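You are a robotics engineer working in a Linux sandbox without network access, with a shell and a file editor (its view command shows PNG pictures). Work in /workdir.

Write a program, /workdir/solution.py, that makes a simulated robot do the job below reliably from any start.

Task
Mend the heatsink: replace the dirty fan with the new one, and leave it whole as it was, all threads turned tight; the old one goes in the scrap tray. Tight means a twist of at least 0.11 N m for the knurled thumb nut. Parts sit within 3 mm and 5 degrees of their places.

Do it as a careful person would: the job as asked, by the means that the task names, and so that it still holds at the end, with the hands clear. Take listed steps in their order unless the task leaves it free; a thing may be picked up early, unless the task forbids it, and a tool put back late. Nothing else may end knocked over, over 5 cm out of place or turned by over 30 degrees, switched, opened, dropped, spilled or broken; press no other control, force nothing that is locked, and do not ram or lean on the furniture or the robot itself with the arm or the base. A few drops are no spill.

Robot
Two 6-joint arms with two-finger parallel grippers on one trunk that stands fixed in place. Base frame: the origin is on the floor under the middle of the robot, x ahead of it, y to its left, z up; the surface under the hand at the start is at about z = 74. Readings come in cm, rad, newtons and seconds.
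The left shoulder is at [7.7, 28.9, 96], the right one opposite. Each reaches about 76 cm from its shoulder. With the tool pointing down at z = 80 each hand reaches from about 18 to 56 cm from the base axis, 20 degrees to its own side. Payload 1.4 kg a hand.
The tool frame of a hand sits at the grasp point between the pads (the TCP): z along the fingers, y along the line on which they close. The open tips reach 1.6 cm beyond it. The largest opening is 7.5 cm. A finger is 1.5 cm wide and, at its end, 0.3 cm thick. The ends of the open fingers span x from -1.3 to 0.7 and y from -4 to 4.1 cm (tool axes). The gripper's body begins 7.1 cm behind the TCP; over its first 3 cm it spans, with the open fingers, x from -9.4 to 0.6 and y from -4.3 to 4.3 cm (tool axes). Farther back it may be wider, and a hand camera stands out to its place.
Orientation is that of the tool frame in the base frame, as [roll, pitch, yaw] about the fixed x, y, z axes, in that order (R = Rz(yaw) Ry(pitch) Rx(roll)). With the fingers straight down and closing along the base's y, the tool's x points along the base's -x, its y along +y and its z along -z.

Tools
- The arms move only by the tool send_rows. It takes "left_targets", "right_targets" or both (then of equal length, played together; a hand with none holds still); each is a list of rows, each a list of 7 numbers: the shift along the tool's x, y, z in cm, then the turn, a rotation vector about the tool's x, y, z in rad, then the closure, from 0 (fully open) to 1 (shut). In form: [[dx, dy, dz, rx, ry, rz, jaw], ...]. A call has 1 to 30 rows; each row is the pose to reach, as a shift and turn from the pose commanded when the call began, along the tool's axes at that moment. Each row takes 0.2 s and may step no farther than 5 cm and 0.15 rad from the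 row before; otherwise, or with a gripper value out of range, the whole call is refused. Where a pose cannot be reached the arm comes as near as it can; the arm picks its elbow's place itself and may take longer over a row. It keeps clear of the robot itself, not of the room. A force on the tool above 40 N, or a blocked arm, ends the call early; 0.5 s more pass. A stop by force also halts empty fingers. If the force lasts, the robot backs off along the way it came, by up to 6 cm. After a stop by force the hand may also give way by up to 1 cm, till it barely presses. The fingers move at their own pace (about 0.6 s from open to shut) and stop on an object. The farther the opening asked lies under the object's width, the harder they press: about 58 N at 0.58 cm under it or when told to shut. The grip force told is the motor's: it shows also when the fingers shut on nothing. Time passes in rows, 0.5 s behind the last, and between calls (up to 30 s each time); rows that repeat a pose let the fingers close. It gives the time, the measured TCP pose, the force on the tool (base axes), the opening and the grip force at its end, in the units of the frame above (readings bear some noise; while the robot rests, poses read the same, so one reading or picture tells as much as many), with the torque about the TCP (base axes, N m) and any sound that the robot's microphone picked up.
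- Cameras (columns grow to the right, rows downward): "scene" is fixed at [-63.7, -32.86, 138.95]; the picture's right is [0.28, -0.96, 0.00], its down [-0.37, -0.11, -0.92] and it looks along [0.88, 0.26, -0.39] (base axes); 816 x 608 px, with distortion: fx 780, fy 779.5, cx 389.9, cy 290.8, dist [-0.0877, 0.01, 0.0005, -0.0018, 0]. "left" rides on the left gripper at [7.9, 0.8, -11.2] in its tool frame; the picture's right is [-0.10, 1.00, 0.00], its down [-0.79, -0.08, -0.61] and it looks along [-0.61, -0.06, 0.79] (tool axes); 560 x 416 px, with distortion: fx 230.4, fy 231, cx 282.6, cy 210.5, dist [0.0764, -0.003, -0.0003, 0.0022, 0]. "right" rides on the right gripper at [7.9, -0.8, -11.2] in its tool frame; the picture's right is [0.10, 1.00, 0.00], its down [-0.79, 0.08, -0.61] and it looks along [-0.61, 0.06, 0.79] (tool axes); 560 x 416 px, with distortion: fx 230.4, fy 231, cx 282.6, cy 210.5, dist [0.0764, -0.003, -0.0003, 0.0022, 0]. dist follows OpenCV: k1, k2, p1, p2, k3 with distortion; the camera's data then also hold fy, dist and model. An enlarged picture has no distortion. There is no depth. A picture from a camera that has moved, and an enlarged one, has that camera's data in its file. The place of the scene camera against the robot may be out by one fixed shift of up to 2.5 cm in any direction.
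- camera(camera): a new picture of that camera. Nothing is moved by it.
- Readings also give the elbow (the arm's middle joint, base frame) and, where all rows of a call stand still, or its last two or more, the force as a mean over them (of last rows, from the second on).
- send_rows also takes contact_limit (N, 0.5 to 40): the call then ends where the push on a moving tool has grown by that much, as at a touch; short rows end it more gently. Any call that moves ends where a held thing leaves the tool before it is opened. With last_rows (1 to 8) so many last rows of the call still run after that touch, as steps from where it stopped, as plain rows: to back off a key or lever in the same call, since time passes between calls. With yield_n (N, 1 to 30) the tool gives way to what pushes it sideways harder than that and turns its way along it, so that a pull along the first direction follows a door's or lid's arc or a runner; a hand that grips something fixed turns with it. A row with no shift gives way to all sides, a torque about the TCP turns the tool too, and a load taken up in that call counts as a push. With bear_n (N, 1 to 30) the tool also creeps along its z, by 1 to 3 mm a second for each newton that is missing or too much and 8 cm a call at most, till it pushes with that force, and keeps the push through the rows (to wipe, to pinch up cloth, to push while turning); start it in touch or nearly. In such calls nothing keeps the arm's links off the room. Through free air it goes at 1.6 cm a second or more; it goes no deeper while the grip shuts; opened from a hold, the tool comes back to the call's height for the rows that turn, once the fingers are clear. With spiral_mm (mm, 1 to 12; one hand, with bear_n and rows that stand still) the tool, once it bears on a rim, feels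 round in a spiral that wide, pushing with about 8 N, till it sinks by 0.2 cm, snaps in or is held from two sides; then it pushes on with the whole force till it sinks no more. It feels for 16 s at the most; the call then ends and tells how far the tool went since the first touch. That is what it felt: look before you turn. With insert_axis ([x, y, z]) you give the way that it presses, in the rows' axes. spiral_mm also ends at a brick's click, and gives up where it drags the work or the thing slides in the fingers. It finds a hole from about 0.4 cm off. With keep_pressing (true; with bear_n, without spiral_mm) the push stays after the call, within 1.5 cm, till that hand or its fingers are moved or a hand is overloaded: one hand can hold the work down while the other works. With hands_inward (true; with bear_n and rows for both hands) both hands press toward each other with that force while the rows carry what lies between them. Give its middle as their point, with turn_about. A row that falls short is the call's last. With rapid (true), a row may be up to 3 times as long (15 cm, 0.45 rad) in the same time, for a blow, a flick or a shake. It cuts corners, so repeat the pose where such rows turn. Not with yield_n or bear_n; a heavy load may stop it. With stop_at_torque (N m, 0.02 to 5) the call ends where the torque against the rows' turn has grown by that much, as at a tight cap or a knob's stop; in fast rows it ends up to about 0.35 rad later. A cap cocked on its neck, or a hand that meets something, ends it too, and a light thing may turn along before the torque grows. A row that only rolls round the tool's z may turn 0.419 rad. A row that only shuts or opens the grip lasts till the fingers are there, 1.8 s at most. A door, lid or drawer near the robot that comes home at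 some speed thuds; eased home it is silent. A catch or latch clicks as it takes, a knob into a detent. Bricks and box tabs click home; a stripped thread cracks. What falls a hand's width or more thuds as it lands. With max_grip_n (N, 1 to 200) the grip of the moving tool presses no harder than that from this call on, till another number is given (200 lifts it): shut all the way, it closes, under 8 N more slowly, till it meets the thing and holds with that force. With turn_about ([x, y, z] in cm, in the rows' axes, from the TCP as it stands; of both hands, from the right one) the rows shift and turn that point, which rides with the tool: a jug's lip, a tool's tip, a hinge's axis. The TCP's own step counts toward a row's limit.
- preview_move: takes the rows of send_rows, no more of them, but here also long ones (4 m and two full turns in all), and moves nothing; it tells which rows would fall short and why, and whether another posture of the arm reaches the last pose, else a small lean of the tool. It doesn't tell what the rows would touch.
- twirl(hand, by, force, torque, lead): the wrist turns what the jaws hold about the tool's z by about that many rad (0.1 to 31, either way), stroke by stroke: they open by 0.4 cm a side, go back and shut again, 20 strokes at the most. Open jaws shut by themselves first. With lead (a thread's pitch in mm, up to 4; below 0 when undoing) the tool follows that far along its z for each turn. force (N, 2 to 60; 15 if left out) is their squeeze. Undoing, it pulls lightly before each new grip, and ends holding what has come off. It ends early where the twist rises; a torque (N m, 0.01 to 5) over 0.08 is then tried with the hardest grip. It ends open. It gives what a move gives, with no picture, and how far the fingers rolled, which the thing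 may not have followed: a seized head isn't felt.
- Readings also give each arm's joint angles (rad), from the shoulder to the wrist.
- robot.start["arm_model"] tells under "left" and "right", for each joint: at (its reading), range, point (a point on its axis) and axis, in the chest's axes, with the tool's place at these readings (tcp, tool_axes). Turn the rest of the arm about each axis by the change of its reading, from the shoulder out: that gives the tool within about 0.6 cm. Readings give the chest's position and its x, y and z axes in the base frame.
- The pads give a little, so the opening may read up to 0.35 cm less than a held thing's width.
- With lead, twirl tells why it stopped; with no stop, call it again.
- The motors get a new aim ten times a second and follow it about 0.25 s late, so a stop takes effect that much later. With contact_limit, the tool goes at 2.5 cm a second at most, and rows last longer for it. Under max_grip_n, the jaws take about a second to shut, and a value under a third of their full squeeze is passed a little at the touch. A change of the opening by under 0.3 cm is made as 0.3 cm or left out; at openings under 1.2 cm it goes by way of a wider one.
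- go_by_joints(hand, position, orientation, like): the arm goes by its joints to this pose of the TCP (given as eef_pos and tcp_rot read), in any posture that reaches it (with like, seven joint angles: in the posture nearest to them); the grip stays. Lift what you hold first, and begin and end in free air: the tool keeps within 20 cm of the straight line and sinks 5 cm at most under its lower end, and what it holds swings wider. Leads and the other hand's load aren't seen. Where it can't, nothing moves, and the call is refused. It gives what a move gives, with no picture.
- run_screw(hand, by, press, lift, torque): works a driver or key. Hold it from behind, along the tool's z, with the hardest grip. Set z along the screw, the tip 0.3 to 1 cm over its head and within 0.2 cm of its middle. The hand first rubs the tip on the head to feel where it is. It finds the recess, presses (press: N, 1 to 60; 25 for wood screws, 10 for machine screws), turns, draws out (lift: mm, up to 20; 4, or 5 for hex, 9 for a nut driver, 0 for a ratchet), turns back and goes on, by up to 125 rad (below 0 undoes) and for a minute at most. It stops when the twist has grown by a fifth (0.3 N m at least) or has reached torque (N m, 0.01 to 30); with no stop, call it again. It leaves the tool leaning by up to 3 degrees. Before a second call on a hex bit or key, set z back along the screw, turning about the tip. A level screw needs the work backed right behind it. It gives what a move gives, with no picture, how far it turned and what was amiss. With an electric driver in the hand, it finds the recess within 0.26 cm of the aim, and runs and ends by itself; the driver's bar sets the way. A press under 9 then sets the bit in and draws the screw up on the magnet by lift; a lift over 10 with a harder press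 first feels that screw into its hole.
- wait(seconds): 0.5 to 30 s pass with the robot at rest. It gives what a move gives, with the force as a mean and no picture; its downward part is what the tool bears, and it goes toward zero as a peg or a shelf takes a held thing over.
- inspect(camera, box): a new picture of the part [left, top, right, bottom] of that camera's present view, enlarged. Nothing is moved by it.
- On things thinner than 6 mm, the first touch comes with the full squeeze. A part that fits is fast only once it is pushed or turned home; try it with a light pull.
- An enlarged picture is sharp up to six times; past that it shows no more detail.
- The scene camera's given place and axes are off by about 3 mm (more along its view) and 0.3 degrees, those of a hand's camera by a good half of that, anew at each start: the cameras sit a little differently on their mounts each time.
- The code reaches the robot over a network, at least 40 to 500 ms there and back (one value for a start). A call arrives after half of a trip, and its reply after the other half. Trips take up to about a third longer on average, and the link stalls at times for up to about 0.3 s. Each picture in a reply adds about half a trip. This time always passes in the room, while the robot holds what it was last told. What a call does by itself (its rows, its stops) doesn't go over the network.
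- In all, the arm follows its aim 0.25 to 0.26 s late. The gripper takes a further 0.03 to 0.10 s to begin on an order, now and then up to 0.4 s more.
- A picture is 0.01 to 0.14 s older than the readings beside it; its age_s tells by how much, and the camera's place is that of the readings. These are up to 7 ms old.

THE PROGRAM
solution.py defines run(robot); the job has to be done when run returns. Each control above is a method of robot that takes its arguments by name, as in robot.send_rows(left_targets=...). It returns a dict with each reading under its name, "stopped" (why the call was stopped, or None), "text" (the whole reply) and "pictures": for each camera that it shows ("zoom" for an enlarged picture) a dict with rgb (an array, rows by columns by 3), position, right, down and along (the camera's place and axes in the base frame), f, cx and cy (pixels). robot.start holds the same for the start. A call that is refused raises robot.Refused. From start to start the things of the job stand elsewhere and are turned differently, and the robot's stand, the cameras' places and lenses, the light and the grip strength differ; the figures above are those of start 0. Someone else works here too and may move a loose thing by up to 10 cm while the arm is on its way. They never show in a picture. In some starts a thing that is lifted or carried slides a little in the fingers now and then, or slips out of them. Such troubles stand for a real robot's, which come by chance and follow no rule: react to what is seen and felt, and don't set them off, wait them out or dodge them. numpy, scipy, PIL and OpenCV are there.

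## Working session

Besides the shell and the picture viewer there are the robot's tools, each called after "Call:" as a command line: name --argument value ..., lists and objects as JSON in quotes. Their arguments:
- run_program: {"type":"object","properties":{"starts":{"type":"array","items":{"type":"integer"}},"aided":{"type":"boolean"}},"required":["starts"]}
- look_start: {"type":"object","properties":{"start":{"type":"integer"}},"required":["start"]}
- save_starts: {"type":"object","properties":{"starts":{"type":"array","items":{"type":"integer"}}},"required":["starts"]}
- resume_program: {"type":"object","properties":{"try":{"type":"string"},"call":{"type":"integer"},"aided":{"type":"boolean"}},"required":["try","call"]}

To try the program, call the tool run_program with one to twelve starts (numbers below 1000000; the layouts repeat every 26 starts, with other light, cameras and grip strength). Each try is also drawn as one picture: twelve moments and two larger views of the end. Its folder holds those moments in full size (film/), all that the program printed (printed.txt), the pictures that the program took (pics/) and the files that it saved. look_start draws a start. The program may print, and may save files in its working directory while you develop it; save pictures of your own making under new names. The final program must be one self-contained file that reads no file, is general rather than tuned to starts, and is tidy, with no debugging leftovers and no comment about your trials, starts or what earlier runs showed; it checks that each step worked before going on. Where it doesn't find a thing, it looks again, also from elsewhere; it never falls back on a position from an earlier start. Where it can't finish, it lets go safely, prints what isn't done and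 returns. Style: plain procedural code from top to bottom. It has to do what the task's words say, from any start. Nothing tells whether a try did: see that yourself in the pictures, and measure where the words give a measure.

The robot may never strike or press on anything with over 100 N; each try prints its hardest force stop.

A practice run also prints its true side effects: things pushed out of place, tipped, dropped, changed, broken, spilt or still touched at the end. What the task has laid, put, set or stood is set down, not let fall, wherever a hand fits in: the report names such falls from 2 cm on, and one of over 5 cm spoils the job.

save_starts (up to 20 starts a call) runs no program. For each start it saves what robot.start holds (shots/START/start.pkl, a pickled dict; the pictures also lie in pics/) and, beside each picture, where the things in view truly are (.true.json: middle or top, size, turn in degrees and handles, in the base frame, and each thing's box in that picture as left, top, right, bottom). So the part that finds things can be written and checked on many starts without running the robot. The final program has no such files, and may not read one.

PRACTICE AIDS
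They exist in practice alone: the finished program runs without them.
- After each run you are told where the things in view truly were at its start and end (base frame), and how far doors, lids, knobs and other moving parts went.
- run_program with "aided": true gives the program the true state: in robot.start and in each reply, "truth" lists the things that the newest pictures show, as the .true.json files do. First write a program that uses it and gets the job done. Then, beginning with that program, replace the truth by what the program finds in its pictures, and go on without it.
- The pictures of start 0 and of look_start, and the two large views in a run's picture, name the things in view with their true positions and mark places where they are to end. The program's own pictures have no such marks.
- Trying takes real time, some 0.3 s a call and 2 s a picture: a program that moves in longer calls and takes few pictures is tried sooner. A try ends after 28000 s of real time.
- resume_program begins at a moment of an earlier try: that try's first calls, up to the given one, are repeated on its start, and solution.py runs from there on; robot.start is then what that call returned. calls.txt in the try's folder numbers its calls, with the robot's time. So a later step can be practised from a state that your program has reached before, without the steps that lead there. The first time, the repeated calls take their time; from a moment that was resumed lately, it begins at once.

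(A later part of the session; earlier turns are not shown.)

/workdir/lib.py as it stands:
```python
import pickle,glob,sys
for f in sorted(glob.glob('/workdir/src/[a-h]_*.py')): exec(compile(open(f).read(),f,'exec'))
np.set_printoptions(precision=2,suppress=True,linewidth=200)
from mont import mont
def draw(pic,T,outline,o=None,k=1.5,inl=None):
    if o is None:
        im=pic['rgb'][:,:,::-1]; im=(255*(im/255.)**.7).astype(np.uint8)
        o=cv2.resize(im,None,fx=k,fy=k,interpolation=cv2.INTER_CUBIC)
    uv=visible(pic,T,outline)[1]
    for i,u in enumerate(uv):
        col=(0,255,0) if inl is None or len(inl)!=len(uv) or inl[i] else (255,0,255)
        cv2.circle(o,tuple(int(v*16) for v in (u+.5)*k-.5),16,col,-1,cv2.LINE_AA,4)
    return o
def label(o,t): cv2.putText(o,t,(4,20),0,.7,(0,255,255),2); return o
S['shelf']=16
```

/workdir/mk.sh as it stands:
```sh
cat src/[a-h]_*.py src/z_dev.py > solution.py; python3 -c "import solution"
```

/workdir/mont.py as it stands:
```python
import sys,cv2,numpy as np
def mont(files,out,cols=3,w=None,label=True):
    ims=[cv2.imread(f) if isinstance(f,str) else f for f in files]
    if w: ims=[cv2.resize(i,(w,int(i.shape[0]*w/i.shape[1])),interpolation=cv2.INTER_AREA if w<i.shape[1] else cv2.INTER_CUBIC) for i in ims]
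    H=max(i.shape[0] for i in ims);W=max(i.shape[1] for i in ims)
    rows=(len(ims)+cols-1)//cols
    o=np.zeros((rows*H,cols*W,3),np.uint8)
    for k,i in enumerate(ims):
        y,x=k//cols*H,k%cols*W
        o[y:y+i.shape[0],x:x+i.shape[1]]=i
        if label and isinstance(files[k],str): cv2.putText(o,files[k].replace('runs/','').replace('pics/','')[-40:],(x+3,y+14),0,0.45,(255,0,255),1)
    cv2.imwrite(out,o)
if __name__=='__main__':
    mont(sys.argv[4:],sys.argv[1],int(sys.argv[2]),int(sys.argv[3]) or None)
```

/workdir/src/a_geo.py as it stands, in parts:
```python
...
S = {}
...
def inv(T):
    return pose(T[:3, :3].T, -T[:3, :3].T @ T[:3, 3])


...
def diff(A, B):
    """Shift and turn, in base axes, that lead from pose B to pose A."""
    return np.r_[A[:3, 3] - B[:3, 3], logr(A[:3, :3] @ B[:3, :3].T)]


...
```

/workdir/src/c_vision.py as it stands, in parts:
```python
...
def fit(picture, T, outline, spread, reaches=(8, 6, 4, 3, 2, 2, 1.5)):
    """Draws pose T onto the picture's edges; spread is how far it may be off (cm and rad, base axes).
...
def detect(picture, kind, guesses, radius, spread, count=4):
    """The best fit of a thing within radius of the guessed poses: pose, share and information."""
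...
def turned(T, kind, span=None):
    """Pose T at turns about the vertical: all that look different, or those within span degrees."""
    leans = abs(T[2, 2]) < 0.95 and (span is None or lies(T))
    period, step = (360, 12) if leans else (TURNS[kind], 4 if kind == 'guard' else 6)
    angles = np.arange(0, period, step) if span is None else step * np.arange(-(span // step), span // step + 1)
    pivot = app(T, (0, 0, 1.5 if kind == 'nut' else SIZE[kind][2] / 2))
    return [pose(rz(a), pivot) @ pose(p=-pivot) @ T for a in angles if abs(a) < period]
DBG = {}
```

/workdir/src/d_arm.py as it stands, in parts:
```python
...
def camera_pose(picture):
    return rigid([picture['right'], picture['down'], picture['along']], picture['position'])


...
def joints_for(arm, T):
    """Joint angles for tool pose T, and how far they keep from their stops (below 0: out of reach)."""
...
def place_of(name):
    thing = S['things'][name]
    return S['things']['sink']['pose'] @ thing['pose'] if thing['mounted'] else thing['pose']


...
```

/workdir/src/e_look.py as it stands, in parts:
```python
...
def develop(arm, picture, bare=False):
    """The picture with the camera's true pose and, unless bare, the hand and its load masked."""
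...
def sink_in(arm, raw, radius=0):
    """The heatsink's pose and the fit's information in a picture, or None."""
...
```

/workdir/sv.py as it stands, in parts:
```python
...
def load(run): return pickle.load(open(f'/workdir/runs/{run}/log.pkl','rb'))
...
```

```bash
cd /workdir && cat src/g_nuts.py; tail -70 runs/069_start361/calls.txt | cut -c1-200; ls runs/069_start361/pics | tail -50
```

```text
# ---------------------------------------------------------------- the thumb nuts
# A nut is turned in strokes of the whole hand, which leans so that the wrist stays over the stud.
# A stroke runs from a swing (in degrees) to one side of the arm's bearing to as much on the other.

SWINGS = (100, 85, 70, 55, 40)
PITCH = 0.07
FREE_RISE = 0.42


def nut_seat(name, rise=0.0):
    return pose(p=(*STUDS[name], SEAT['nut'] + rise))


def nut_grip(arm, name, rise, turn):
    point = app(place_of('sink') @ nut_seat(name, rise), (0, 0, GRASP['nut'][0]))
    return pinch(point, bearing(arm, point) + turn, NUT_TILT)


def nut_arm(name):
    """The arm that turns a nut on its stud most easily, ready for work, and its swing."""
    def cost(arm, span):
        return sum(effort(arm, nut_grip(arm, name, 0, a), 3.6, ('sink',), 3) for a in (-span, 0, span)) - span / 5

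    use(min(((S[hand], span) for hand in HANDS for span in SWINGS), key=lambda item: cost(*item))[0])
    return min(((S[hand], span) for hand in HANDS for span in SWINGS if S[hand]['trained']),
               key=lambda item: cost(*item))


def swing(arm, name, rise, a, b):
    turns = np.linspace(a, b, int(abs(b - a) / 7.8) + 2)[1:]
    return [aim(arm, nut_grip(arm, name, rise, turn)) for turn in turns]


def nut_rise(arm, name, raw, guess):
    """How far the nut stands above its seat, from where the line of sight to it passes the stud."""
    seat = place_of('sink') @ nut_seat(name)
    seen = sight_of(arm, name, up(seat, guess), (0.3, 0.3, 0.05, 0.003, 0.003, 0.001), 0.6, raw)
    if seen is not None:
        eye, top = app(inv(seat), [S['picture']['camera'][:3, 3], app(seen, (0, 0, 1.5))])
        ray = top - eye
        nearest = eye - ray * (eye[:2] @ ray[:2]) / (ray[:2] @ ray[:2])
        DBG['rise'] = nearest - [0, 0, 1.5]
        if norm(nearest[:2]) < 0.25 and -0.3 < nearest[2] - 1.5 < FREE_RISE + 0.3:
            return nearest[2] - 1.5
    S['things'][name]['sure'] = False
    raise RuntimeError('the %s does not show on its stud' % name)


def reach_nut(arm, name, rise, turn):
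    """Lowers the open fingers round the nut on its stud; gives how far it stands above its seat."""
    send(arm, [aim(arm, nut_grip(arm, name, rise + z, turn)) for z in (1.0, 0.6, 0.3, 0.1, 0.1)])
    rise = nut_rise(arm, name, see_sink(arm), rise)
    remember(name, place_of('sink') @ nut_seat(name, rise), mounted=True)
    settle(arm, nut_grip(arm, name, rise, turn), 0.13)
    return rise


def grip_nut(arm, name, force):
    jaws(arm, 0, force)
    if not holds(arm, name):
        raise RuntimeError('the fingers did not close on the %s' % name)


def swing_back(arm, name, rise, a, b):
    jaws(arm, GRASP['nut'][1])
    send(arm, [aim(arm, nut_grip(arm, name, rise + z, a)) for z in (0.7, 1.4)] + swing(arm, name, rise + 1.4, a, b))


def come_to_nut(name, side):
    """Brings a hand over a nut on its stud, swung to one side; gives the arm, its swing and the nut's rise."""
    arm, span = nut_arm(name)
    travel(arm, nut_grip(arm, name, 2.8, side * span), GRASP['nut'][1])
    return arm, span, nut_rise(arm, name, see_sink(arm), S['things'][name]['pose'][2, 3] - SEAT['nut'])


def height_over_sink(arm):
    sight = sink_in(arm, snap_sink(arm))
    return app(inv(sight[0]) @ where(arm), (0, 0, 0))[2] if sight else np.nan


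def comes_away(arm, raised):
    """Whether the hand, with its fingers shut on a nut, follows a light pull up to the raised pose."""
    low = height_over_sink(arm)
    move(arm, raised, 0.2)
    gain = height_over_sink(arm) - low
    DBG['lift'](gain)
    return gain > 0.35


def unscrew(name):
    """Turns a nut off its stud and keeps it in the hand."""
    arm, span, rise = come_to_nut(name, -1)
    for stroke in range(2000 // span):
        rise = reach_nut(arm, name, rise, -span)
        DBG['stroke'](rise)
        held = inv(where(arm)) @ place_of(name)
        grip_nut(arm, name, 30 if stroke > 0 and rise > 0.07 else 200)
        send(arm, swing(arm, name, rise - 0.25, -span, span))
        rise += PITCH * span / 180
        if rise > FREE_RISE - 0.1:
            if comes_away(arm, nut_grip(arm, name, rise + 0.9, span)):
                break
            move(arm, nut_grip(arm, name, rise - 0.2, span), 0.3)
        swing_back(arm, name, rise, span, -span)
    else:
        raise RuntimeError('the %s does not come off' % name)
    held[1, 3] = 0
    arm.update(load=name, held=held)
    move(arm, nut_grip(arm, name, 2.0, span), 0.3)
    remember(name, where(arm) @ held)
    see_sink(arm)


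def take_off_nut(name):
    find('sink')
    find(name)
    if S['things'][name]['mounted']:
        unscrew(name)
    stand(name)


def start_nut(name):
    """Sets a nut on its stud, gives it a first stroke under a light push and tries it with a light pull."""
    def facing_to(turn):
        """The nut on its seat, turned so that the hand stands turn degrees from the arm's bearing."""
        tool = place_of('sink') @ nut_seat(name) @ inv(arm['held'])
        return nut_seat(name) @ spin(bearing(arm, tool[:3, 3]) + turn - heading(arm, tool))

    def reached(turn):
        return effort(arm, place_of('sink') @ facing_to(turn) @ inv(arm['held']), 3.6, ('sink',), 2) < 30

    arm, _ = fetch(name, 'sink', [(0, nut_seat(name) @ spin(a)) for a in range(0, 360, 45)])
    first = next((a for a in range(80, -41, -15) if reached(a)), 0)
    last = next((a for a in range(first, -100, -15) if not reached(a - 15)), -100)
    goal = facing_to(first)
    thread_on(arm, goal, 0.65, 0.11)
    pivot = place_of('sink') @ up(goal, FREE_RISE - 0.5)
    stroke = [pivot @ spin(-a) @ inv(arm['held']) for a in np.linspace(0, first - last, 25)]
    send(arm, [aim(arm, T) for T in stroke[1:]])
    DBG['peck'](load_on_sink(arm), goal)
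    if comes_away(arm, up(stroke[-1], 1.35)):
        raise RuntimeError('the %s has not taken the thread' % name)
    move(arm, up(stroke[-1], 0.3), 0.3)
    let_go(arm, place_of('sink') @ nut_seat(name, FREE_RISE - PITCH / 2), mounted=True)


def run_down(arm, name, span, rise):
    """Turns a nut down to its seat with a grip that slips before it strains the thread; None if it will not go."""
    heights, step = [], PITCH * span / 180
    while len(heights) < 3 or heights[-3] - heights[-1] > 1.4 * step or heights[-1] > 0.14:
        if len(heights) > 6 and heights[-7] - heights[-1] < step:
            return None
        rise = reach_nut(arm, name, rise, span)
        heights.append(rise)
        grip_nut(arm, name, 15)
        send(arm, swing(arm, name, rise - (0.5 if rise > 0.3 else 0.1), span, -span))
        DBG['stroke'](rise)
        swing_back(arm, name, rise, -span, span)
    return rise


def twist_at_rest(arm):
    call('wait', seconds=0.7)
    return arm['twist']


def tighten(name):
    """Runs a nut down, then turns it in small steps until the wrist feels nearly twice the twist asked for."""
    arm, span, rise = come_to_nut(name, 1)
    rise = run_down(arm, name, span, rise)
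    if rise is None:
        unscrew(name)
        raise RuntimeError('the %s does not run down' % name)
    for _ in range(500 // span):
        rise = reach_nut(arm, name, rise, span)
        send(arm, swing(arm, name, rise, span, span - 15))
        idle, twists = twist_at_rest(arm), []
        grip_nut(arm, name, 200)
        for turn in range(span - 15, 7 - span, -8):
            send(arm, swing(arm, name, rise, turn, turn - 8))
            twists.append(twist_at_rest(arm) - idle)
            if sum(twist > 0.2 for twist in twists) > 1 or len(twists) > 3 and min(twists[-4:]) > 0.15:
                DBG['twist'](idle, twists)
                jaws(arm, GRASP['nut'][1])
                return lift(arm)
        DBG['twist'](idle, twists)
        swing_back(arm, name, rise, turn - 8, span)
    raise RuntimeError('the %s does not come tight' % name)


def put_on_nut(name):
    find('sink')
    find_upright(name)
    if needs_new_grip(name):
        stand(name)
    if not S['things'][name]['mounted']:
        start_nut(name)
    tighten(name)
238 492.6 s inspect
239 494.0 s send_rows
240 498.4 s send_rows
241 498.5 s inspect
242 498.6 s inspect
243 502.0 s send_rows
244 503.0 s send_rows
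245 504.8 s send_rows
246 504.9 s inspect
247 507.5 s send_rows
248 512.0 s send_rows
249 512.1 s inspect
250 512.4 s inspect
251 514.6 s send_rows
252 514.6 s inspect
253 514.9 s inspect
254 516.3 s send_rows
255 517.3 s send_rows
256 518.3 s send_rows
257 519.2 s send_rows
258 520.2 s send_rows
259 521.0 s send_rows
260 522.6 s send_rows
261 525.4 s send_rows
262 525.4 s inspect
263 526.8 s send_rows
264 531.6 s send_rows
265 531.7 s inspect
266 531.8 s inspect
267 535.2 s send_rows
268 536.2 s send_rows
269 538.0 s send_rows
270 538.1 s inspect
271 542.2 s send_rows
272 547.1 s send_rows
273 554.0 s send_rows
274 556.0 s send_rows
275 556.0 s inspect
276 557.6 s wait
277 561.9 s send_rows
278 562.0 s inspect
279 563.6 s wait
280 567.9 s send_rows
281 568.0 s inspect
282 569.5 s wait
283 574.0 s send_rows
284 574.0 s inspect
285 575.6 s wait
286 579.9 s send_rows
287 580.0 s inspect
288 581.5 s wait
289 585.9 s send_rows
290 586.0 s inspect
291 587.5 s wait
292 592.0 s send_rows
293 592.1 s inspect
294 593.7 s wait
295 598.4 s send_rows
296 598.5 s inspect
297 600.1 s wait
298 604.6 s send_rows
299 604.6 s inspect
300 606.1 s wait
301 610.4 s send_rows
302 610.4 s inspect
303 612.0 s wait
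304 613.0 s send_rows
305 619.8 s send_rows
306 621.7 s send_rows
307 622.8 s wait
265_zoom.json
265_zoom.png
267_zoom.json
267_zoom.png
268_zoom.json
268_zoom.png
278_zoom.json
278_zoom.png
281_zoom.json
281_zoom.png
282_zoom.json
282_zoom.png
286_zoom.json
286_zoom.png
290_zoom.json
290_zoom.png
291_zoom.json
291_zoom.png
293_zoom.json
293_zoom.png
294_zoom.json
294_zoom.png
303_zoom.json
303_zoom.png
306_zoom.json
306_zoom.png
307_zoom.json
307_zoom.png
311_zoom.json
311_zoom.png
317_zoom.json
317_zoom.png
320_zoom.json
320_zoom.png
323_zoom.json
323_zoom.png
327_zoom.json
327_zoom.png
330_zoom.json
330_zoom.png
333_zoom.json
333_zoom.png
336_zoom.json
336_zoom.png
339_zoom.json
339_zoom.png
343_zoom.json
343_zoom.png
346_zoom.json
346_zoom.png
```

```bash
cd /workdir && python3 -c "
from PIL import Image
import glob
fs=['runs/069_start361/pics/%d_zoom.png'%n for n in (290,303,311,317,320,346)]
ims=[Image.open(f).convert('RGB') for f in fs]
print([i.size for i in ims])
W=640;H=520
m=Image.new('RGB',(3*W,2*H))
for k,i in enumerate(ims):
    i=i.copy(); i.thumbnail((W,H)); m.paste(i,((k%3)*W,(k//3)*H))
m.save('m1.png')
"; tail -130 runs/069_start358/calls.txt | awk '{printf "%s:%s ",$1,substr($4,1,4)}'; ls runs/069_start358/pics | grep png | tail -60 | tr '\n' ' '; cat sv.py
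```

```text
[(560, 414), (560, 414), (560, 414), (560, 414), (560, 414), (560, 414)]
266:send 267:send 268:send 269:send 270:wait 271:send 272:send 273:send 274:send 275:insp 276:insp 277:send 278:insp 279:insp 280:send 281:send 282:send 283:send 284:send 285:send 286:send 287:send 288:insp 289:send 290:send 291:insp 292:insp 293:send 294:send 295:send 296:insp 297:send 298:send 299:send 300:send 301:wait 302:insp 303:wait 304:send 305:wait 306:insp 307:send 308:wait 309:insp 310:send 311:insp 312:send 313:insp 314:send 315:wait 316:insp 317:wait 318:insp 319:send 320:insp 321:insp 322:send 323:send 324:send 325:send 326:send 327:send 328:send 329:send 330:wait 331:insp 332:send 333:send 334:wait 335:insp 336:wait 337:insp 338:send 339:send 340:send 341:insp 342:wait 343:send 344:send 345:send 346:insp 347:insp 348:wait 349:send 350:send 351:wait 352:insp 353:wait 354:insp 355:wait 356:send 357:wait 358:insp 359:wait 360:insp 361:wait 362:send 363:wait 364:insp 365:wait 366:insp 367:wait 368:send 369:wait 370:insp 371:wait 372:insp 373:wait 374:send 375:wait 376:insp 377:wait 378:insp 379:wait 380:send 381:wait 382:insp 383:wait 384:insp 385:wait 386:send 387:wait 388:insp 389:wait 390:insp 391:wait 392:send 393:send 394:send 395:wait 235_zoom.png 237_zoom.png 242_zoom.png 246_zoom.png 249_zoom.png 254_zoom.png 258_zoom.png 260_zoom.png 263_zoom.png 266_zoom.png 270_zoom.png 273_zoom.png 274_zoom.png 276_zoom.png 277_zoom.png 287_zoom.png 290_zoom.png 291_zoom.png 295_zoom.png 299_zoom.png 300_zoom.png 302_zoom.png 303_zoom.png 316_zoom.png 317_zoom.png 319_zoom.png 320_zoom.png 330_zoom.png 333_zoom.png 334_zoom.png 338_zoom.png 345_zoom.png 349_zoom.png 352_zoom.png 354_zoom.png 356_zoom.png 360_zoom.png 362_zoom.png 364_zoom.png 365_zoom.png 375_zoom.png 379_zoom.png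 381_zoom.png 386_zoom.png 391_zoom.png 392_zoom.png 397_zoom.png 399_zoom.png 404_zoom.png 406_zoom.png 410_zoom.png 412_zoom.png 416_zoom.png 419_zoom.png 423_zoom.png 425_zoom.png 429_zoom.png 431_zoom.png 436_zoom.png 438_zoom.png # python3 sv.py RUN cols call[:k] ...   draws the logged sights
from lib import *
def load(run): return pickle.load(open(f'/workdir/runs/{run}/log.pkl','rb'))
def big(p): return dict(p,rgb=cv2.imdecode(p['jpg'],1),free=cv2.imdecode(p['free'],0).astype(np.float32))
if __name__=='__main__':
    ims=[]
    for a in sys.argv[2:]:
        if '_' in a: L=load(a)['log']; run=a; continue
        for s in L[int(a)-1].get('sights',[]):
            p=big(s['pic']); f=OUTLINE[kind_of(s['name'])] if 'E' not in s else (lambda eye:s['E'].astype(float)); fit(p,s['T'],f,[1e-4]*6,(1.5,))
            o=draw(p,s['T'],f,inl=DBG.get('inl'),k=1); o[p['free']<.5]//=2; ims.append(label(o,f"{run[:3]} {a} {s['name']} {s['share']:.2f}"))
    mont(ims,'m1.png',int(sys.argv[1]))
```

View /workdir/m1.png

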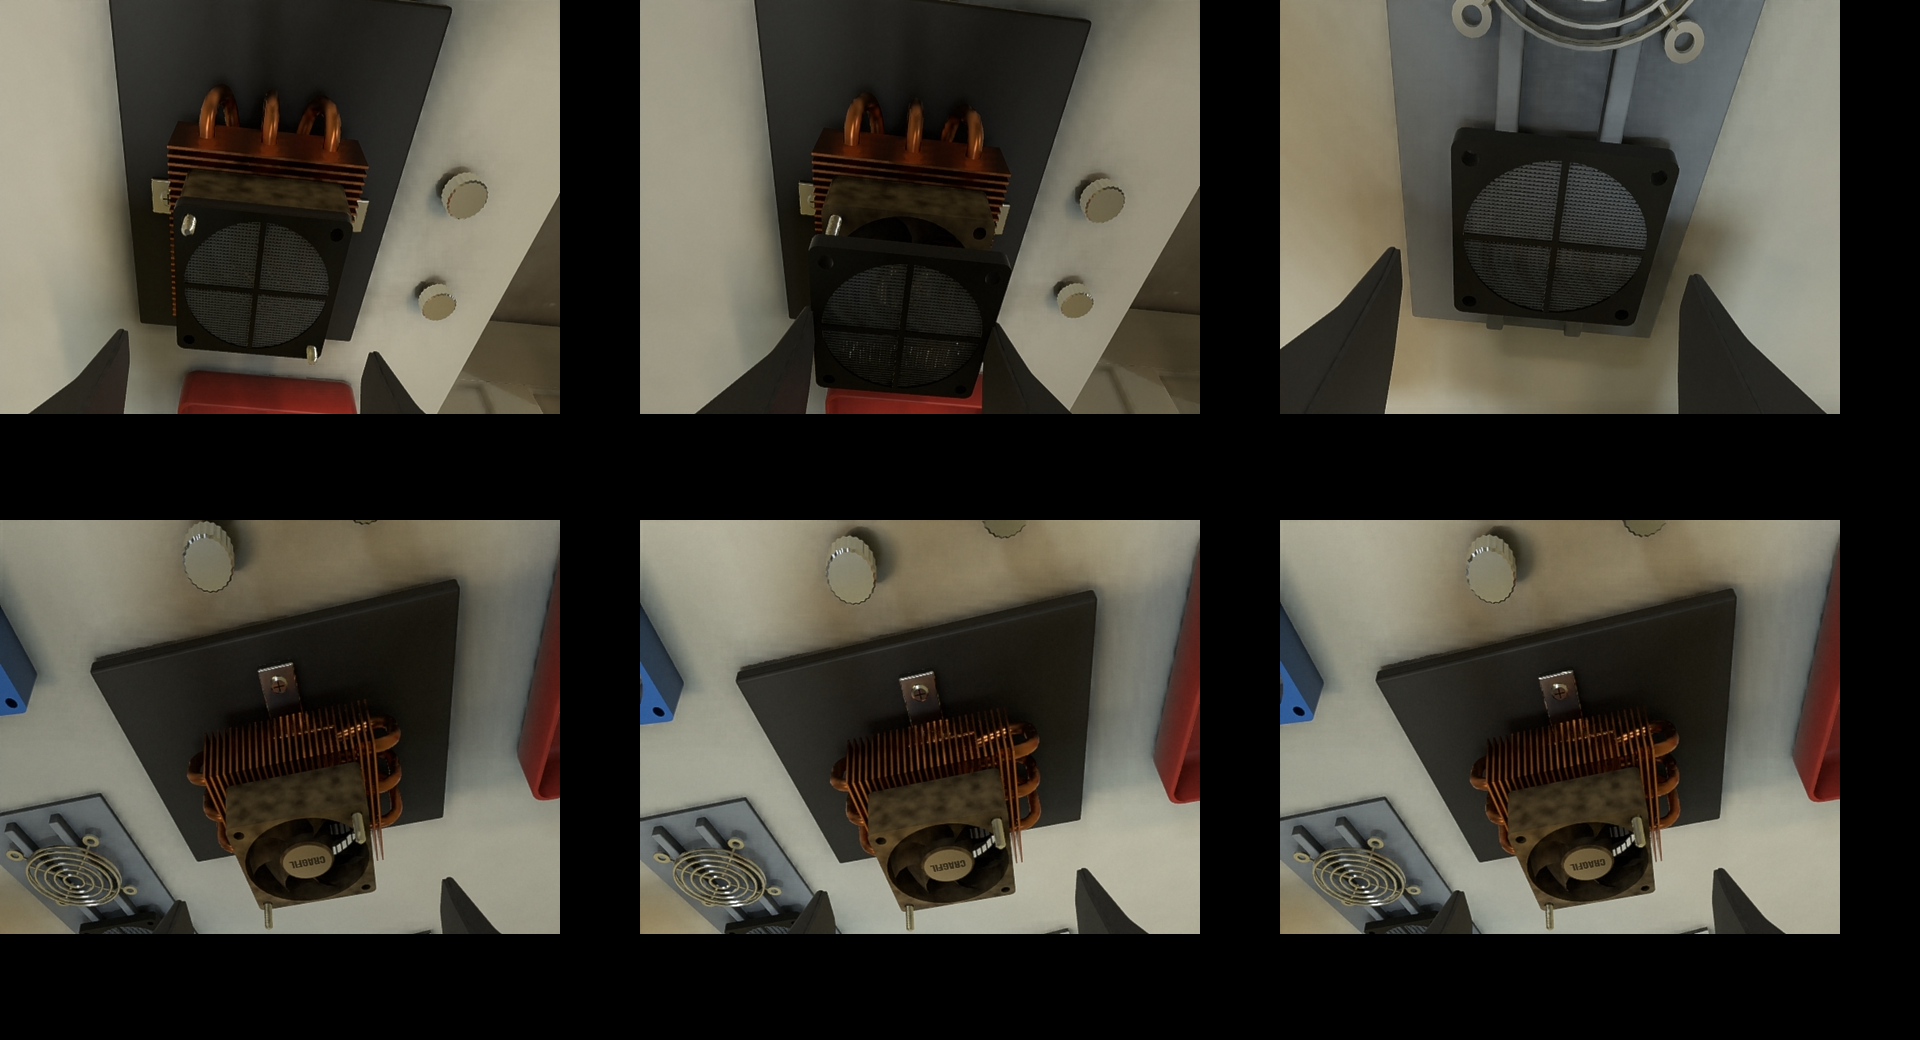

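```bash
cd /workdir && sh mk.sh && cat notes.py lib.py && cat stop.txt | head -5
```

```text
# python3 nt.py RUNPREFIX [pattern] : short notes
import sys,glob,re
for d in sorted(glob.glob('runs/'+sys.argv[1]+'*')):
    print('==',d)
    for l in open(d+'/notes.txt'):
        if re.search(sys.argv[2] if len(sys.argv)>2 else 'STEP|MISHAP|CRASH|Error|END|lift|peck|twist|sight|plan',l): print(re.sub(r' +',' ',l.rstrip())[:170])
import pickle,glob,sys
for f in sorted(glob.glob('/workdir/src/[a-h]_*.py')): exec(compile(open(f).read(),f,'exec'))
np.set_printoptions(precision=2,suppress=True,linewidth=200)
from mont import mont
def draw(pic,T,outline,o=None,k=1.5,inl=None):
    if o is None:
        im=pic['rgb'][:,:,::-1]; im=(255*(im/255.)**.7).astype(np.uint8)
        o=cv2.resize(im,None,fx=k,fy=k,interpolation=cv2.INTER_CUBIC)
    uv=visible(pic,T,outline)[1]
    for i,u in enumerate(uv):
        col=(0,255,0) if inl is None or len(inl)!=len(uv) or inl[i] else (255,0,255)
        cv2.circle(o,tuple(int(v*16) for v in (u+.5)*k-.5),16,col,-1,cv2.LINE_AA,4)
    return o
def label(o,t): cv2.putText(o,t,(4,20),0,.7,(0,255,255),2); return o
S['shelf']=16
_mount=mount
def mount(name):
    if name!='new fan': raise SystemError('stop')
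    _mount(name)
```

Call:
run_program --starts '[361,358]'

```text
start 361: the program ran to its end; ended at 1385 s after 758 calls; force stops 0; side effects: none; picture: runs/070_start361/film.png
truly, at the start (base frame, cm): new fan middle [29.1, -18.4, 75.2], turned -141.0 degrees; dust filter middle [45.3, -15.6, 82.6], turned -135.0 degrees; wire guard middle [45.3, -15.6, 83.4], turned -135.0 degrees; knurled thumb nut middle [45.3, -12.0, 84.1], turned -135.0 degrees; knurled thumb nut middle [45.3, -19.1, 84.1], turned -135.0 degrees; dirty fan middle [45.3, -15.6, 81.0], turned -135.0 degrees; cool scrap top [56.9, -1.1, 74.4], turned -135.0 degrees; brown parts box lid flap middle [27.6, -38.2, 74.1], turned to 0.0 degrees (shut 90.0, open 0.0); ribbed parts rest middle [40.7, -33.6, 74.6], turned -135.0 degrees; copper heatsink middle [45.3, -15.6, 78.9], turned -135.0 degrees; brown parts box lid middle [21.0, -44.7, 74.1], turned to 0.0 degrees (shut 90.0, open 0.0); brown parts box right lid wing middle [28.8, -52.0, 74.1], turned to 0.0 degrees (shut 90.0, open 0.0); brown parts box left back ear middle [5.9, -43.3, 74.1], turned to 0.0 degrees (shut 90.0, open 0.0); brown parts box back wall middle [14.2, -51.6, 74.1], turned to -0.0 degrees (shut 90.0, open 0.0); scrap tray middle [56.9, -1.1, 75.7], turned -135.0 degrees; brown parts box right back ear middle [22.4, -59.9, 74.1], turned to 0.0 degrees (shut 90.0, open 0.0)
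truly, at the end (base frame, cm): new fan middle [45.3, -15.6, 81.0], turned -135.0 degrees; dust filter middle [45.2, -15.5, 82.6], turned -135.0 degrees; wire guard middle [45.2, -15.5, 83.4], turned -135.0 degrees; knurled thumb nut middle [45.2, -12.0, 84.1], turned 160.0 degrees; knurled thumb nut middle [45.2, -19.1, 84.1], turned -170.0 degrees; dirty fan middle [57.1, -1.3, 75.6], turned -135.0 degrees; cool scrap top [56.9, -1.1, 74.4], turned -135.0 degrees; brown parts box lid flap middle [27.6, -38.2, 74.1], turned to 0.0 degrees (shut 90.0, open 0.0); brown parts box lid middle [21.0, -44.7, 74.1], turned to 0.0 degrees (shut 90.0, open 0.0); ribbed parts rest middle [40.7, -33.6, 74.6], turned -135.0 degrees; brown parts box left lid wing middle [13.7, -37.0, 74.1], turned to 0.0 degrees (shut 90.0, open 0.0); brown parts box right lid wing middle [28.8, -52.0, 74.1], turned to 0.0 degrees (shut 90.0, open 0.0); door middle [44.0, 65.2, 99.9], turned to 0.0 degrees (shut 0.0, open 100.0); brown parts box back wall middle [14.2, -51.6, 74.1], turned to -0.0 degrees (shut 90.0, open 0.0); brown parts box right back ear middle [22.4, -59.9, 74.1], turned to 0.0 degrees (shut 90.0, open 0.0); copper heatsink middle [45.2, -15.5, 78.9], turned -135.0 degrees
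truly, parts that move: brown parts box lid flap turns from 90 (shut) to 0 (open) degrees: 0 at the start, 0 to 0 on the way, 0 at the end; brown parts box lid turns from 90 (shut) to 0 (open) degrees: 0 at the start, 0 to 0 on the way, 0 at the end; brown parts box right lid wing turns from 90 (shut) to 0 (open) degrees: 0 at the start, 0 to 0 on the way, 0 at the end; brown parts box left back ear turns from 90 (shut) to 0 (open) degrees: 0 at the start, 0 to 0 on the way, 0 at the end; brown parts box back wall turns from 90 (shut) to 0 (open) degrees: -0 at the start, -0 to -0 on the way, -0 at the end; brown parts box right back ear turns from 90 (shut) to 0 (open) degrees: 0 at the start, 0 to 0 on the way, 0 at the end; brown parts box left lid wing turns from 90 (shut) to 0 (open) degrees: 0 at the start, 0 to 0 on the way, 0 at the end; door turns from 0 (shut) to 100 (open) degrees: 0 at the start, 0 to 0 on the way, 0 at the end

start 358: the program ran to its end; ended at 1461 s after 710 calls; force stops 0; side effects: none; picture: runs/070_start358/film.png
truly, at the start (base frame, cm): new fan middle [27.8, -17.3, 75.2], turned -138.0 degrees; dust filter middle [45.3, -8.5, 82.6], turned -135.0 degrees; wire guard middle [45.3, -8.5, 83.4], turned -135.0 degrees; knurled thumb nut middle [45.3, -4.9, 84.1], turned -135.0 degrees; knurled thumb nut middle [45.3, -12.0, 84.1], turned -135.0 degrees; dirty fan middle [45.3, -8.5, 81.0], turned -135.0 degrees; cool scrap top [56.9, 6.0, 74.4], turned -135.0 degrees; brown parts box lid flap middle [27.6, -31.1, 74.1], turned to 0.0 degrees (shut 90.0, open 0.0); ribbed parts rest middle [40.7, -26.5, 74.6], turned -135.0 degrees; copper heatsink middle [45.3, -8.5, 78.9], turned -135.0 degrees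; brown parts box lid middle [21.0, -37.6, 74.1], turned to 0.0 degrees (shut 90.0, open 0.0); brown parts box left lid wing middle [13.7, -29.9, 74.1], turned to 0.0 degrees (shut 90.0, open 0.0); brown parts box right lid wing middle [28.8, -44.9, 74.1], turned to 0.0 degrees (shut 90.0, open 0.0); brown parts box back wall middle [14.2, -44.5, 74.1], turned to -0.0 degrees (shut 90.0, open 0.0); scrap tray middle [56.9, 6.0, 75.7], turned -135.0 degrees; brown parts box right back ear middle [22.4, -52.8, 74.1], turned to 0.0 degrees (shut 90.0, open 0.0)
truly, at the end (base frame, cm): new fan middle [45.3, -8.5, 81.0], turned -135.0 degrees; dust filter middle [45.2, -8.5, 82.6], turned -135.0 degrees; wire guard middle [45.2, -8.5, 83.4], turned -135.0 degrees; knurled thumb nut middle [45.2, -5.0, 84.1], turned 124.0 degrees; knurled thumb nut middle [45.2, -12.0, 84.1], turned -169.0 degrees; dirty fan middle [57.1, 5.9, 75.6], turned -135.0 degrees; cool scrap top [56.9, 6.0, 74.4], turned -135.0 degrees; brown parts box lid flap middle [27.6, -31.1, 74.1], turned to 0.0 degrees (shut 90.0, open 0.0); brown parts box lid middle [21.0, -37.6, 74.1], turned to 0.0 degrees (shut 90.0, open 0.0); brown parts box right lid wing middle [28.8, -44.9, 74.1], turned to 0.0 degrees (shut 90.0, open 0.0); brown parts box left lid wing middle [13.7, -29.9, 74.1], turned to 0.0 degrees (shut 90.0, open 0.0); brown parts box back wall middle [14.2, -44.5, 74.1], turned to -0.0 degrees (shut 90.0, open 0.0); ribbed parts rest middle [40.7, -26.5, 74.6], turned -135.0 degrees; brown parts box right back ear middle [22.4, -52.8, 74.1], turned to 0.0 degrees (shut 90.0, open 0.0); brown parts box middle [7.0, -51.7, 74.1], turned -45.0 degrees; brown parts box right side middle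 [15.2, -60.0, 74.1], turned to 0.0 degrees (shut 90.0, open 0.0)
truly, parts that move: brown parts box lid flap turns from 90 (shut) to 0 (open) degrees: 0 at the start, 0 to 0 on the way, 0 at the end; brown parts box lid turns from 90 (shut) to 0 (open) degrees: 0 at the start, 0 to 0 on the way, 0 at the end; brown parts box left lid wing turns from 90 (shut) to 0 (open) degrees: 0 at the start, 0 to 0 on the way, 0 at the end; brown parts box right lid wing turns from 90 (shut) to 0 (open) degrees: 0 at the start, 0 to 0 on the way, 0 at the end; brown parts box back wall turns from 90 (shut) to 0 (open) degrees: -0 at the start, -0 to -0 on the way, -0 at the end; brown parts box right back ear turns from 90 (shut) to 0 (open) degrees: 0 at the start, 0 to 0 on the way, 0 at the end; brown parts box right side turns from 90 (shut) to 0 (open) degrees: 0 at the start, 0 to 0 on the way, 0 at the end; door turns from 0 (shut) to 100 (open) degrees: 0 at the start, 0 to 0 on the way, 0 at the end
Trying again: the rest is not where it was
```

```bash
cd /workdir && python3 notes.py 070 'STEP|MISHAP|CRASH|learn|sink share' ; cat runs/069_start361/pics/317_zoom.json; ls runs/069_start361/pics | grep png | head -40 | tr '\n' ' '; head -40 runs/069_start361/calls.txt | tr '\n' ';'; ls runs/070_start361 | tr '\n' ' '
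```

```text
== runs/070_start358
[0] STEP find the things 0 0
[8] learn left [ 0.35 -0.22 -19.6 1.4 3.85 -0. ] 2.47
[10] learn left [-3.96 -1.14 5.39 -0.24 1.04 -0.39] 8.05
[12] learn left [-1.55 -0.72 0.11 0.06 0.21 -0. ] 0.76
[16] learn right [-11.16 2.19 0.33 -0.12 -0.71 -2.33] 3.33
[18] learn right [-1.73 -1.42 -1.12 -0.89 -1.06 0.35] 26.59
[20] learn right [ 0.37 -0.25 1.27 0.34 0.34 0.01] 4.59
[20] STEP take off the first nut 23 None
[22] learn right [ 1.37 1.61 7.64 0.42 -0.04 0.11] 9.99
[24] learn right [-0.99 -1.21 0.54 -0.04 0.16 0.16] 2.40
[26] learn right [-0.06 0.22 1.27 0.06 0.16 -0.09] 2.91
[28] learn right [-0.94 -0.73 0.25 -0.11 0.18 -0.13] 1.56
[127] STEP take off the second nut 260 None
[231] STEP lay the guard aside 516 None
[253] STEP lay the filter aside 542 None
[272] MISHAP the rest is not where it was @ set_aside lay locate
[278] learn left [ 2.52 -1.39 -0.06 0.3 0.04 -0.04] 4.61
[285] STEP scrap the dirty fan 586 None
[290] learn left [-1.83 -2.72 0.7 -0.34 -0.18 -0.2 ] 4.03
[293] sink share 0.76 0.76
[293] learn left [ 3.99 -1.62 0.58 -0.14 -0.29 -0.01] 5.49
[296] learn left [-2.55 1.39 -0.69 -0.21 -0.13 0.16] 5.29
[298] learn left [ 0.26 -0.71 -0.01 0.05 0.1 0.02] 0.92
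[318] STEP mount the new fan 629 None
[352] STEP mount the filter 668 None
[384] STEP mount the guard 708 None
[415] STEP tighten the first nut 740 None
[558] STEP tighten the second nut 1029 1130.30
[574] learn right [-0.67 1.36 -0.01 -0.06 -0.09 0.15] 17.38
== runs/070_start361
[0] STEP find the things 0 0
[8] learn left [-0.35 0.19 3.58 -2.51 2.91 -0.18] 3.83
[10] learn left [-2.82 3.62 -3.95 -0.48 -0.95 -0.97] 12.03
[12] learn left [-3.19 2.2 0.8 1.19 0.13 -0.2 ] 13.30
[16] learn right [ 4.8 -2.48 2.96 -0.12 -0.65 0.65] 0.25
[18] learn right [-2.57 0.77 -1.21 0.09 0.16 0.01] 1.54
[20] learn right [-0.57 -0.85 -0.86 0.02 0.12 0.23] 1.03
[20] STEP take off the first nut 21 None
[22] learn right [-0.71 -0.75 -0.65 -0.16 -0.18 0.09] 1.89
[24] learn right [-0.72 -0.82 0.36 -0.16 -0.09 0.01] 1.40
[26] learn right [ 0.15 1.78 0.23 0.06 -0.14 0.2 ] 2.53
[28] learn right [-0.91 0.88 -0.09 -0.01 -0.09 0.08] 1.74
[126] STEP take off the second nut 255 None
[227] STEP lay the guard aside 494 None
[249] STEP lay the filter aside 518 None
[271] STEP scrap the dirty fan 543 None
[276] sink share 0.70 0.93
[276] learn left [-1.74 -6.54 8.24 -0.47 -0.04 -0.26] 5.43
[278] sink share 0.84 0.89
[278] learn left [ 0.51 -1.37 1.16 -0.36 0.01 0.1 ] 3.80
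[280] sink share 0.81 0.87
[280] learn left [ 1.63 1.34 -0.75 0.27 0.02 0.14] 3.04
[283] learn left [-0.33 -0.18 0.18 -0.04 0.08 0.03] 0.43
[298] learn left [-0.95 0.08 0.45 -0.4 0.39 -0.04] 15.35
[306] STEP mount the new fan 585 None
[340] STEP mount the filter 622 None
[367] STEP mount the guard 650 None
[444] STEP tighten the first nut 735 None
[583] STEP tighten the second nut 988 1052.10
[618] learn right [-0.69 1.59 -0.54 0.01 0.16 0.44] 18.36
{"position": [33.7, -1.25, 97.69], "right": [0.7812, 0.6242, 0.0112], "down": [0.3063, -0.3988, 0.8644], "along": [0.5441, -0.6718, -0.5027], "f": 510.7, "cx": 311.5, "cy": 440.7, "age_s": 0.037}000_left.png 000_right.png 000_scene.png 008_zoom.png 009_left.png 012_left.png 014_left.png 019_zoom.png 020_right.png 022_right.png 025_right.png 027_zoom.png 030_zoom.png 033_zoom.png 035_zoom.png 038_zoom.png 040_zoom.png 049_zoom.png 058_zoom.png 067_zoom.png 077_zoom.png 086_zoom.png 096_zoom.png 105_zoom.png 113_zoom.png 122_zoom.png 126_zoom.png 129_zoom.png 134_zoom.png 139_zoom.png 141_zoom.png 143_zoom.png 147_zoom.png 151_zoom.png 155_zoom.png 157_zoom.png 165_zoom.png 173_zoom.png 182_zoom.png 190_zoom.png 1 1.3 s send_rows;2 2.1 s go_by_joints;3 4.9 s send_rows;4 5.7 s send_rows;5 6.4 s go_by_joints;6 9.0 s send_rows;7 9.1 s inspect;8 9.2 s camera;9 12.4 s send_rows;10 12.4 s camera;11 16.0 s send_rows;12 16.1 s camera;13 20.9 s send_rows;14 25.9 s send_rows;15 26.0 s inspect;16 26.1 s camera;17 28.2 s send_rows;18 28.3 s camera;19 31.6 s send_rows;20 31.7 s camera;21 35.3 s send_rows;22 35.3 s inspect;23 38.5 s send_rows;24 38.6 s inspect;25 43.6 s send_rows;26 43.6 s inspect;27 46.8 s send_rows;28 46.9 s inspect;29 50.9 s send_rows;30 50.9 s inspect;31 52.6 s send_rows;32 52.7 s inspect;33 53.8 s send_rows;34 54.8 s send_rows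;35 60.6 s send_rows;36 61.6 s send_rows;37 67.9 s send_rows;38 69.5 s send_rows;39 69.5 s inspect;40 70.6 s send_rows;calls.txt ck0.pkl ck126.pkl ck20.pkl ck227.pkl ck249.pkl ck271.pkl ck306.pkl ck340.pkl ck367.pkl ck444.pkl ck583.pkl film film.png log.pkl notes.txt pics printed.txt solution.py 
```

```bash
cd /workdir && cat > t41.py <<'E'
# replay 069 pictures with the state of the 070 run
from sv import *
import json
from PIL import Image
def picture(run,n):
    f=glob.glob(f'runs/{run}/pics/{n:03d}_*.png')[0]
    p=json.load(open(f[:-3]+'json')); p['rgb']=np.array(Image.open(f).convert('RGB')); return p
def state(run,ck,raw,hand):
    S.update(pickle.load(open(f'runs/{run}/ck{ck}.pkl','rb')))
    arm=S[hand]
    arm['read']=camera_pose(raw)@inv(arm['given']); arm['command']=arm['read']; arm['joints']=joints_for(arm,arm['read'])[0]; arm['opening']=7.5
    return arm
if __name__=='__main__':
    ims=[]
    for run,ck,ns in (('start361',271,(317,320,323)),('start358',285,(330,333,334,338,345,349))):
      for n in ns:
        raw=picture('069_'+run,n); arm=state('070_'+run,ck,raw,'left')
        p=develop(arm,raw); sink=place_of('sink'); spread=np.array([1,1,1,.03,.03,.05])
        a=fit(p,sink,sink_outline,spread); b=detect(p,'sink',turned(sink,'sink',18),4,2*spread)
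        r=sink_in(arm,raw,4)
        print(run,n,raw['position'],'fit',a[1],diff(a[0],sink)*[10,10,10,57,57,57],'det',b[1],diff(b[0],sink)*[10,10,10,57,57,57],r is not None,DBG['sink'],DBG['stack'])
        ims.append(label(draw(p,sink,stack_outline,k=1),str(n)))
    mont(ims,'m1.png',3)
E
python3 t41.py
```

```text
start361 317 [33.7, -1.25, 97.69] fit 0.7124183006535948 [-4.41 -3.36  8.21 -0.4  -0.06 -0.19] det 0.869281045751634 [-2.58 -5.76  8.82  0.63 -1.06 -0.19] True 0.7124183006535948 0.9323076923076923
start361 320 [33.66, -1.23, 97.26] fit 0.40522875816993464 [-1.56 -3.8   2.43  0.03  0.16 -0.05] det 0.8954248366013072 [-2.42 -5.27  8.75 -0.35 -0.2  -0.19] True 0.40522875816993464 0.9323076923076923
start361 323 [33.65, -1.24, 97.26] fit 0.39869281045751637 [-0.42 -4.33  0.5   0.1  -0.15 -0.11] det 0.9019607843137255 [-2.38 -5.32  8.69 -0.35 -0.19 -0.19] True 0.39869281045751637 0.9384615384615385
start358 330 [38.2, -1.8, 96.23] fit 0.6403508771929824 [-1.61 -1.15  2.41 -3.82 -3.52 -1.47] det 1.0 [ 4.12 -8.51  2.89 -2.52 -5.28 -1.36] True 1.0 0.4938650306748466
start358 333 [37.19, -36.05, 91.07] fit 0.022222222222222223 [-0.99  1.05  1.77  0.    0.07 -0.12] det 0.71 [ -9.64 -23.2  -21.13  -4.86  13.07  11.2 ] True 0.71 0.6875
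start358 334 [37.19, -36.05, 91.07] fit 0.0 [0. 0. 0. 0. 0. 0.] det 0.0 [  0.     0.     0.     0.     0.   -17.91] False 0.0 0.0
start358 338 [36.77, -36.14, 89.86] fit 0.0 [0. 0. 0. 0. 0. 0.] det 0.0 [  0.     0.     0.     0.     0.   -17.91] False 0.0 0.0
start358 345 [35.83, 2.85, 99.33] fit 0.90625 [-3.22 -1.82  0.63  0.48 -0.81 -0.25] det 0.9119496855345912 [-3.22 -1.83  0.63  0.5  -0.82 -0.25] True 0.90625 0.851963746223565
start358 349 [35.77, 2.89, 99.14] fit 0.8867924528301887 [-2.67 -2.2   0.6   0.49 -0.8  -0.22] det 0.9056603773584906 [-2.68 -2.2   0.6   0.5  -0.81 -0.22] True 0.8867924528301887 0.8549848942598187
```

View /workdir/m1.png

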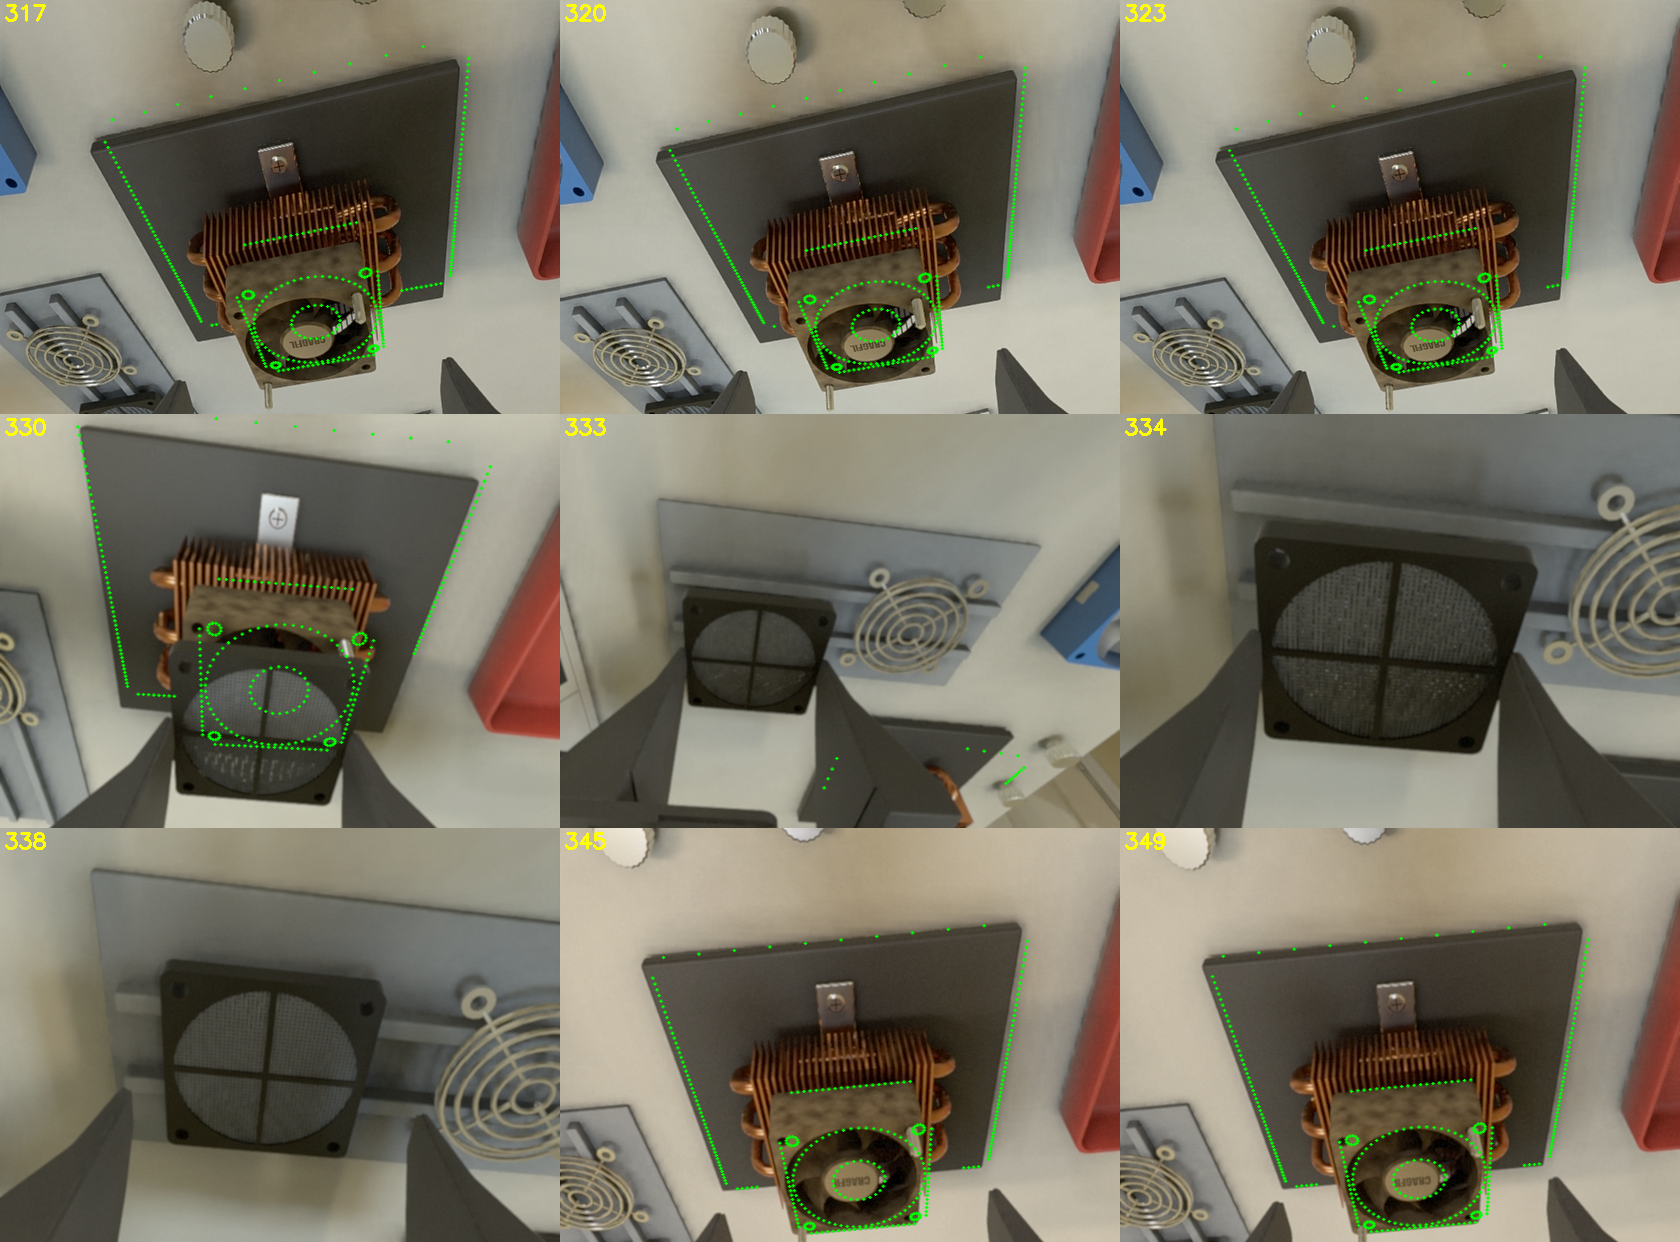

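```bash
cd /workdir && cat > t42.py <<'E'
from t41 import *
run=sys.argv[1]
ims=[]
for n in map(int,sys.argv[2:]):
    p=picture(run,n); im=p['rgb'][:,:,::-1]; im=(255*(im/255.)**.7).astype(np.uint8)
    ims.append(label(np.ascontiguousarray(cv2.resize(im,(420,310))),'%d %s'%(n,np.round(p['position']).astype(int))))
mont(ims,'m1.png',4)
E
python3 t42.py 069_start358 352 354 356 360 362 364 365 375 379 381 386 391 392 397 399 404
```

```text
(no output)
```

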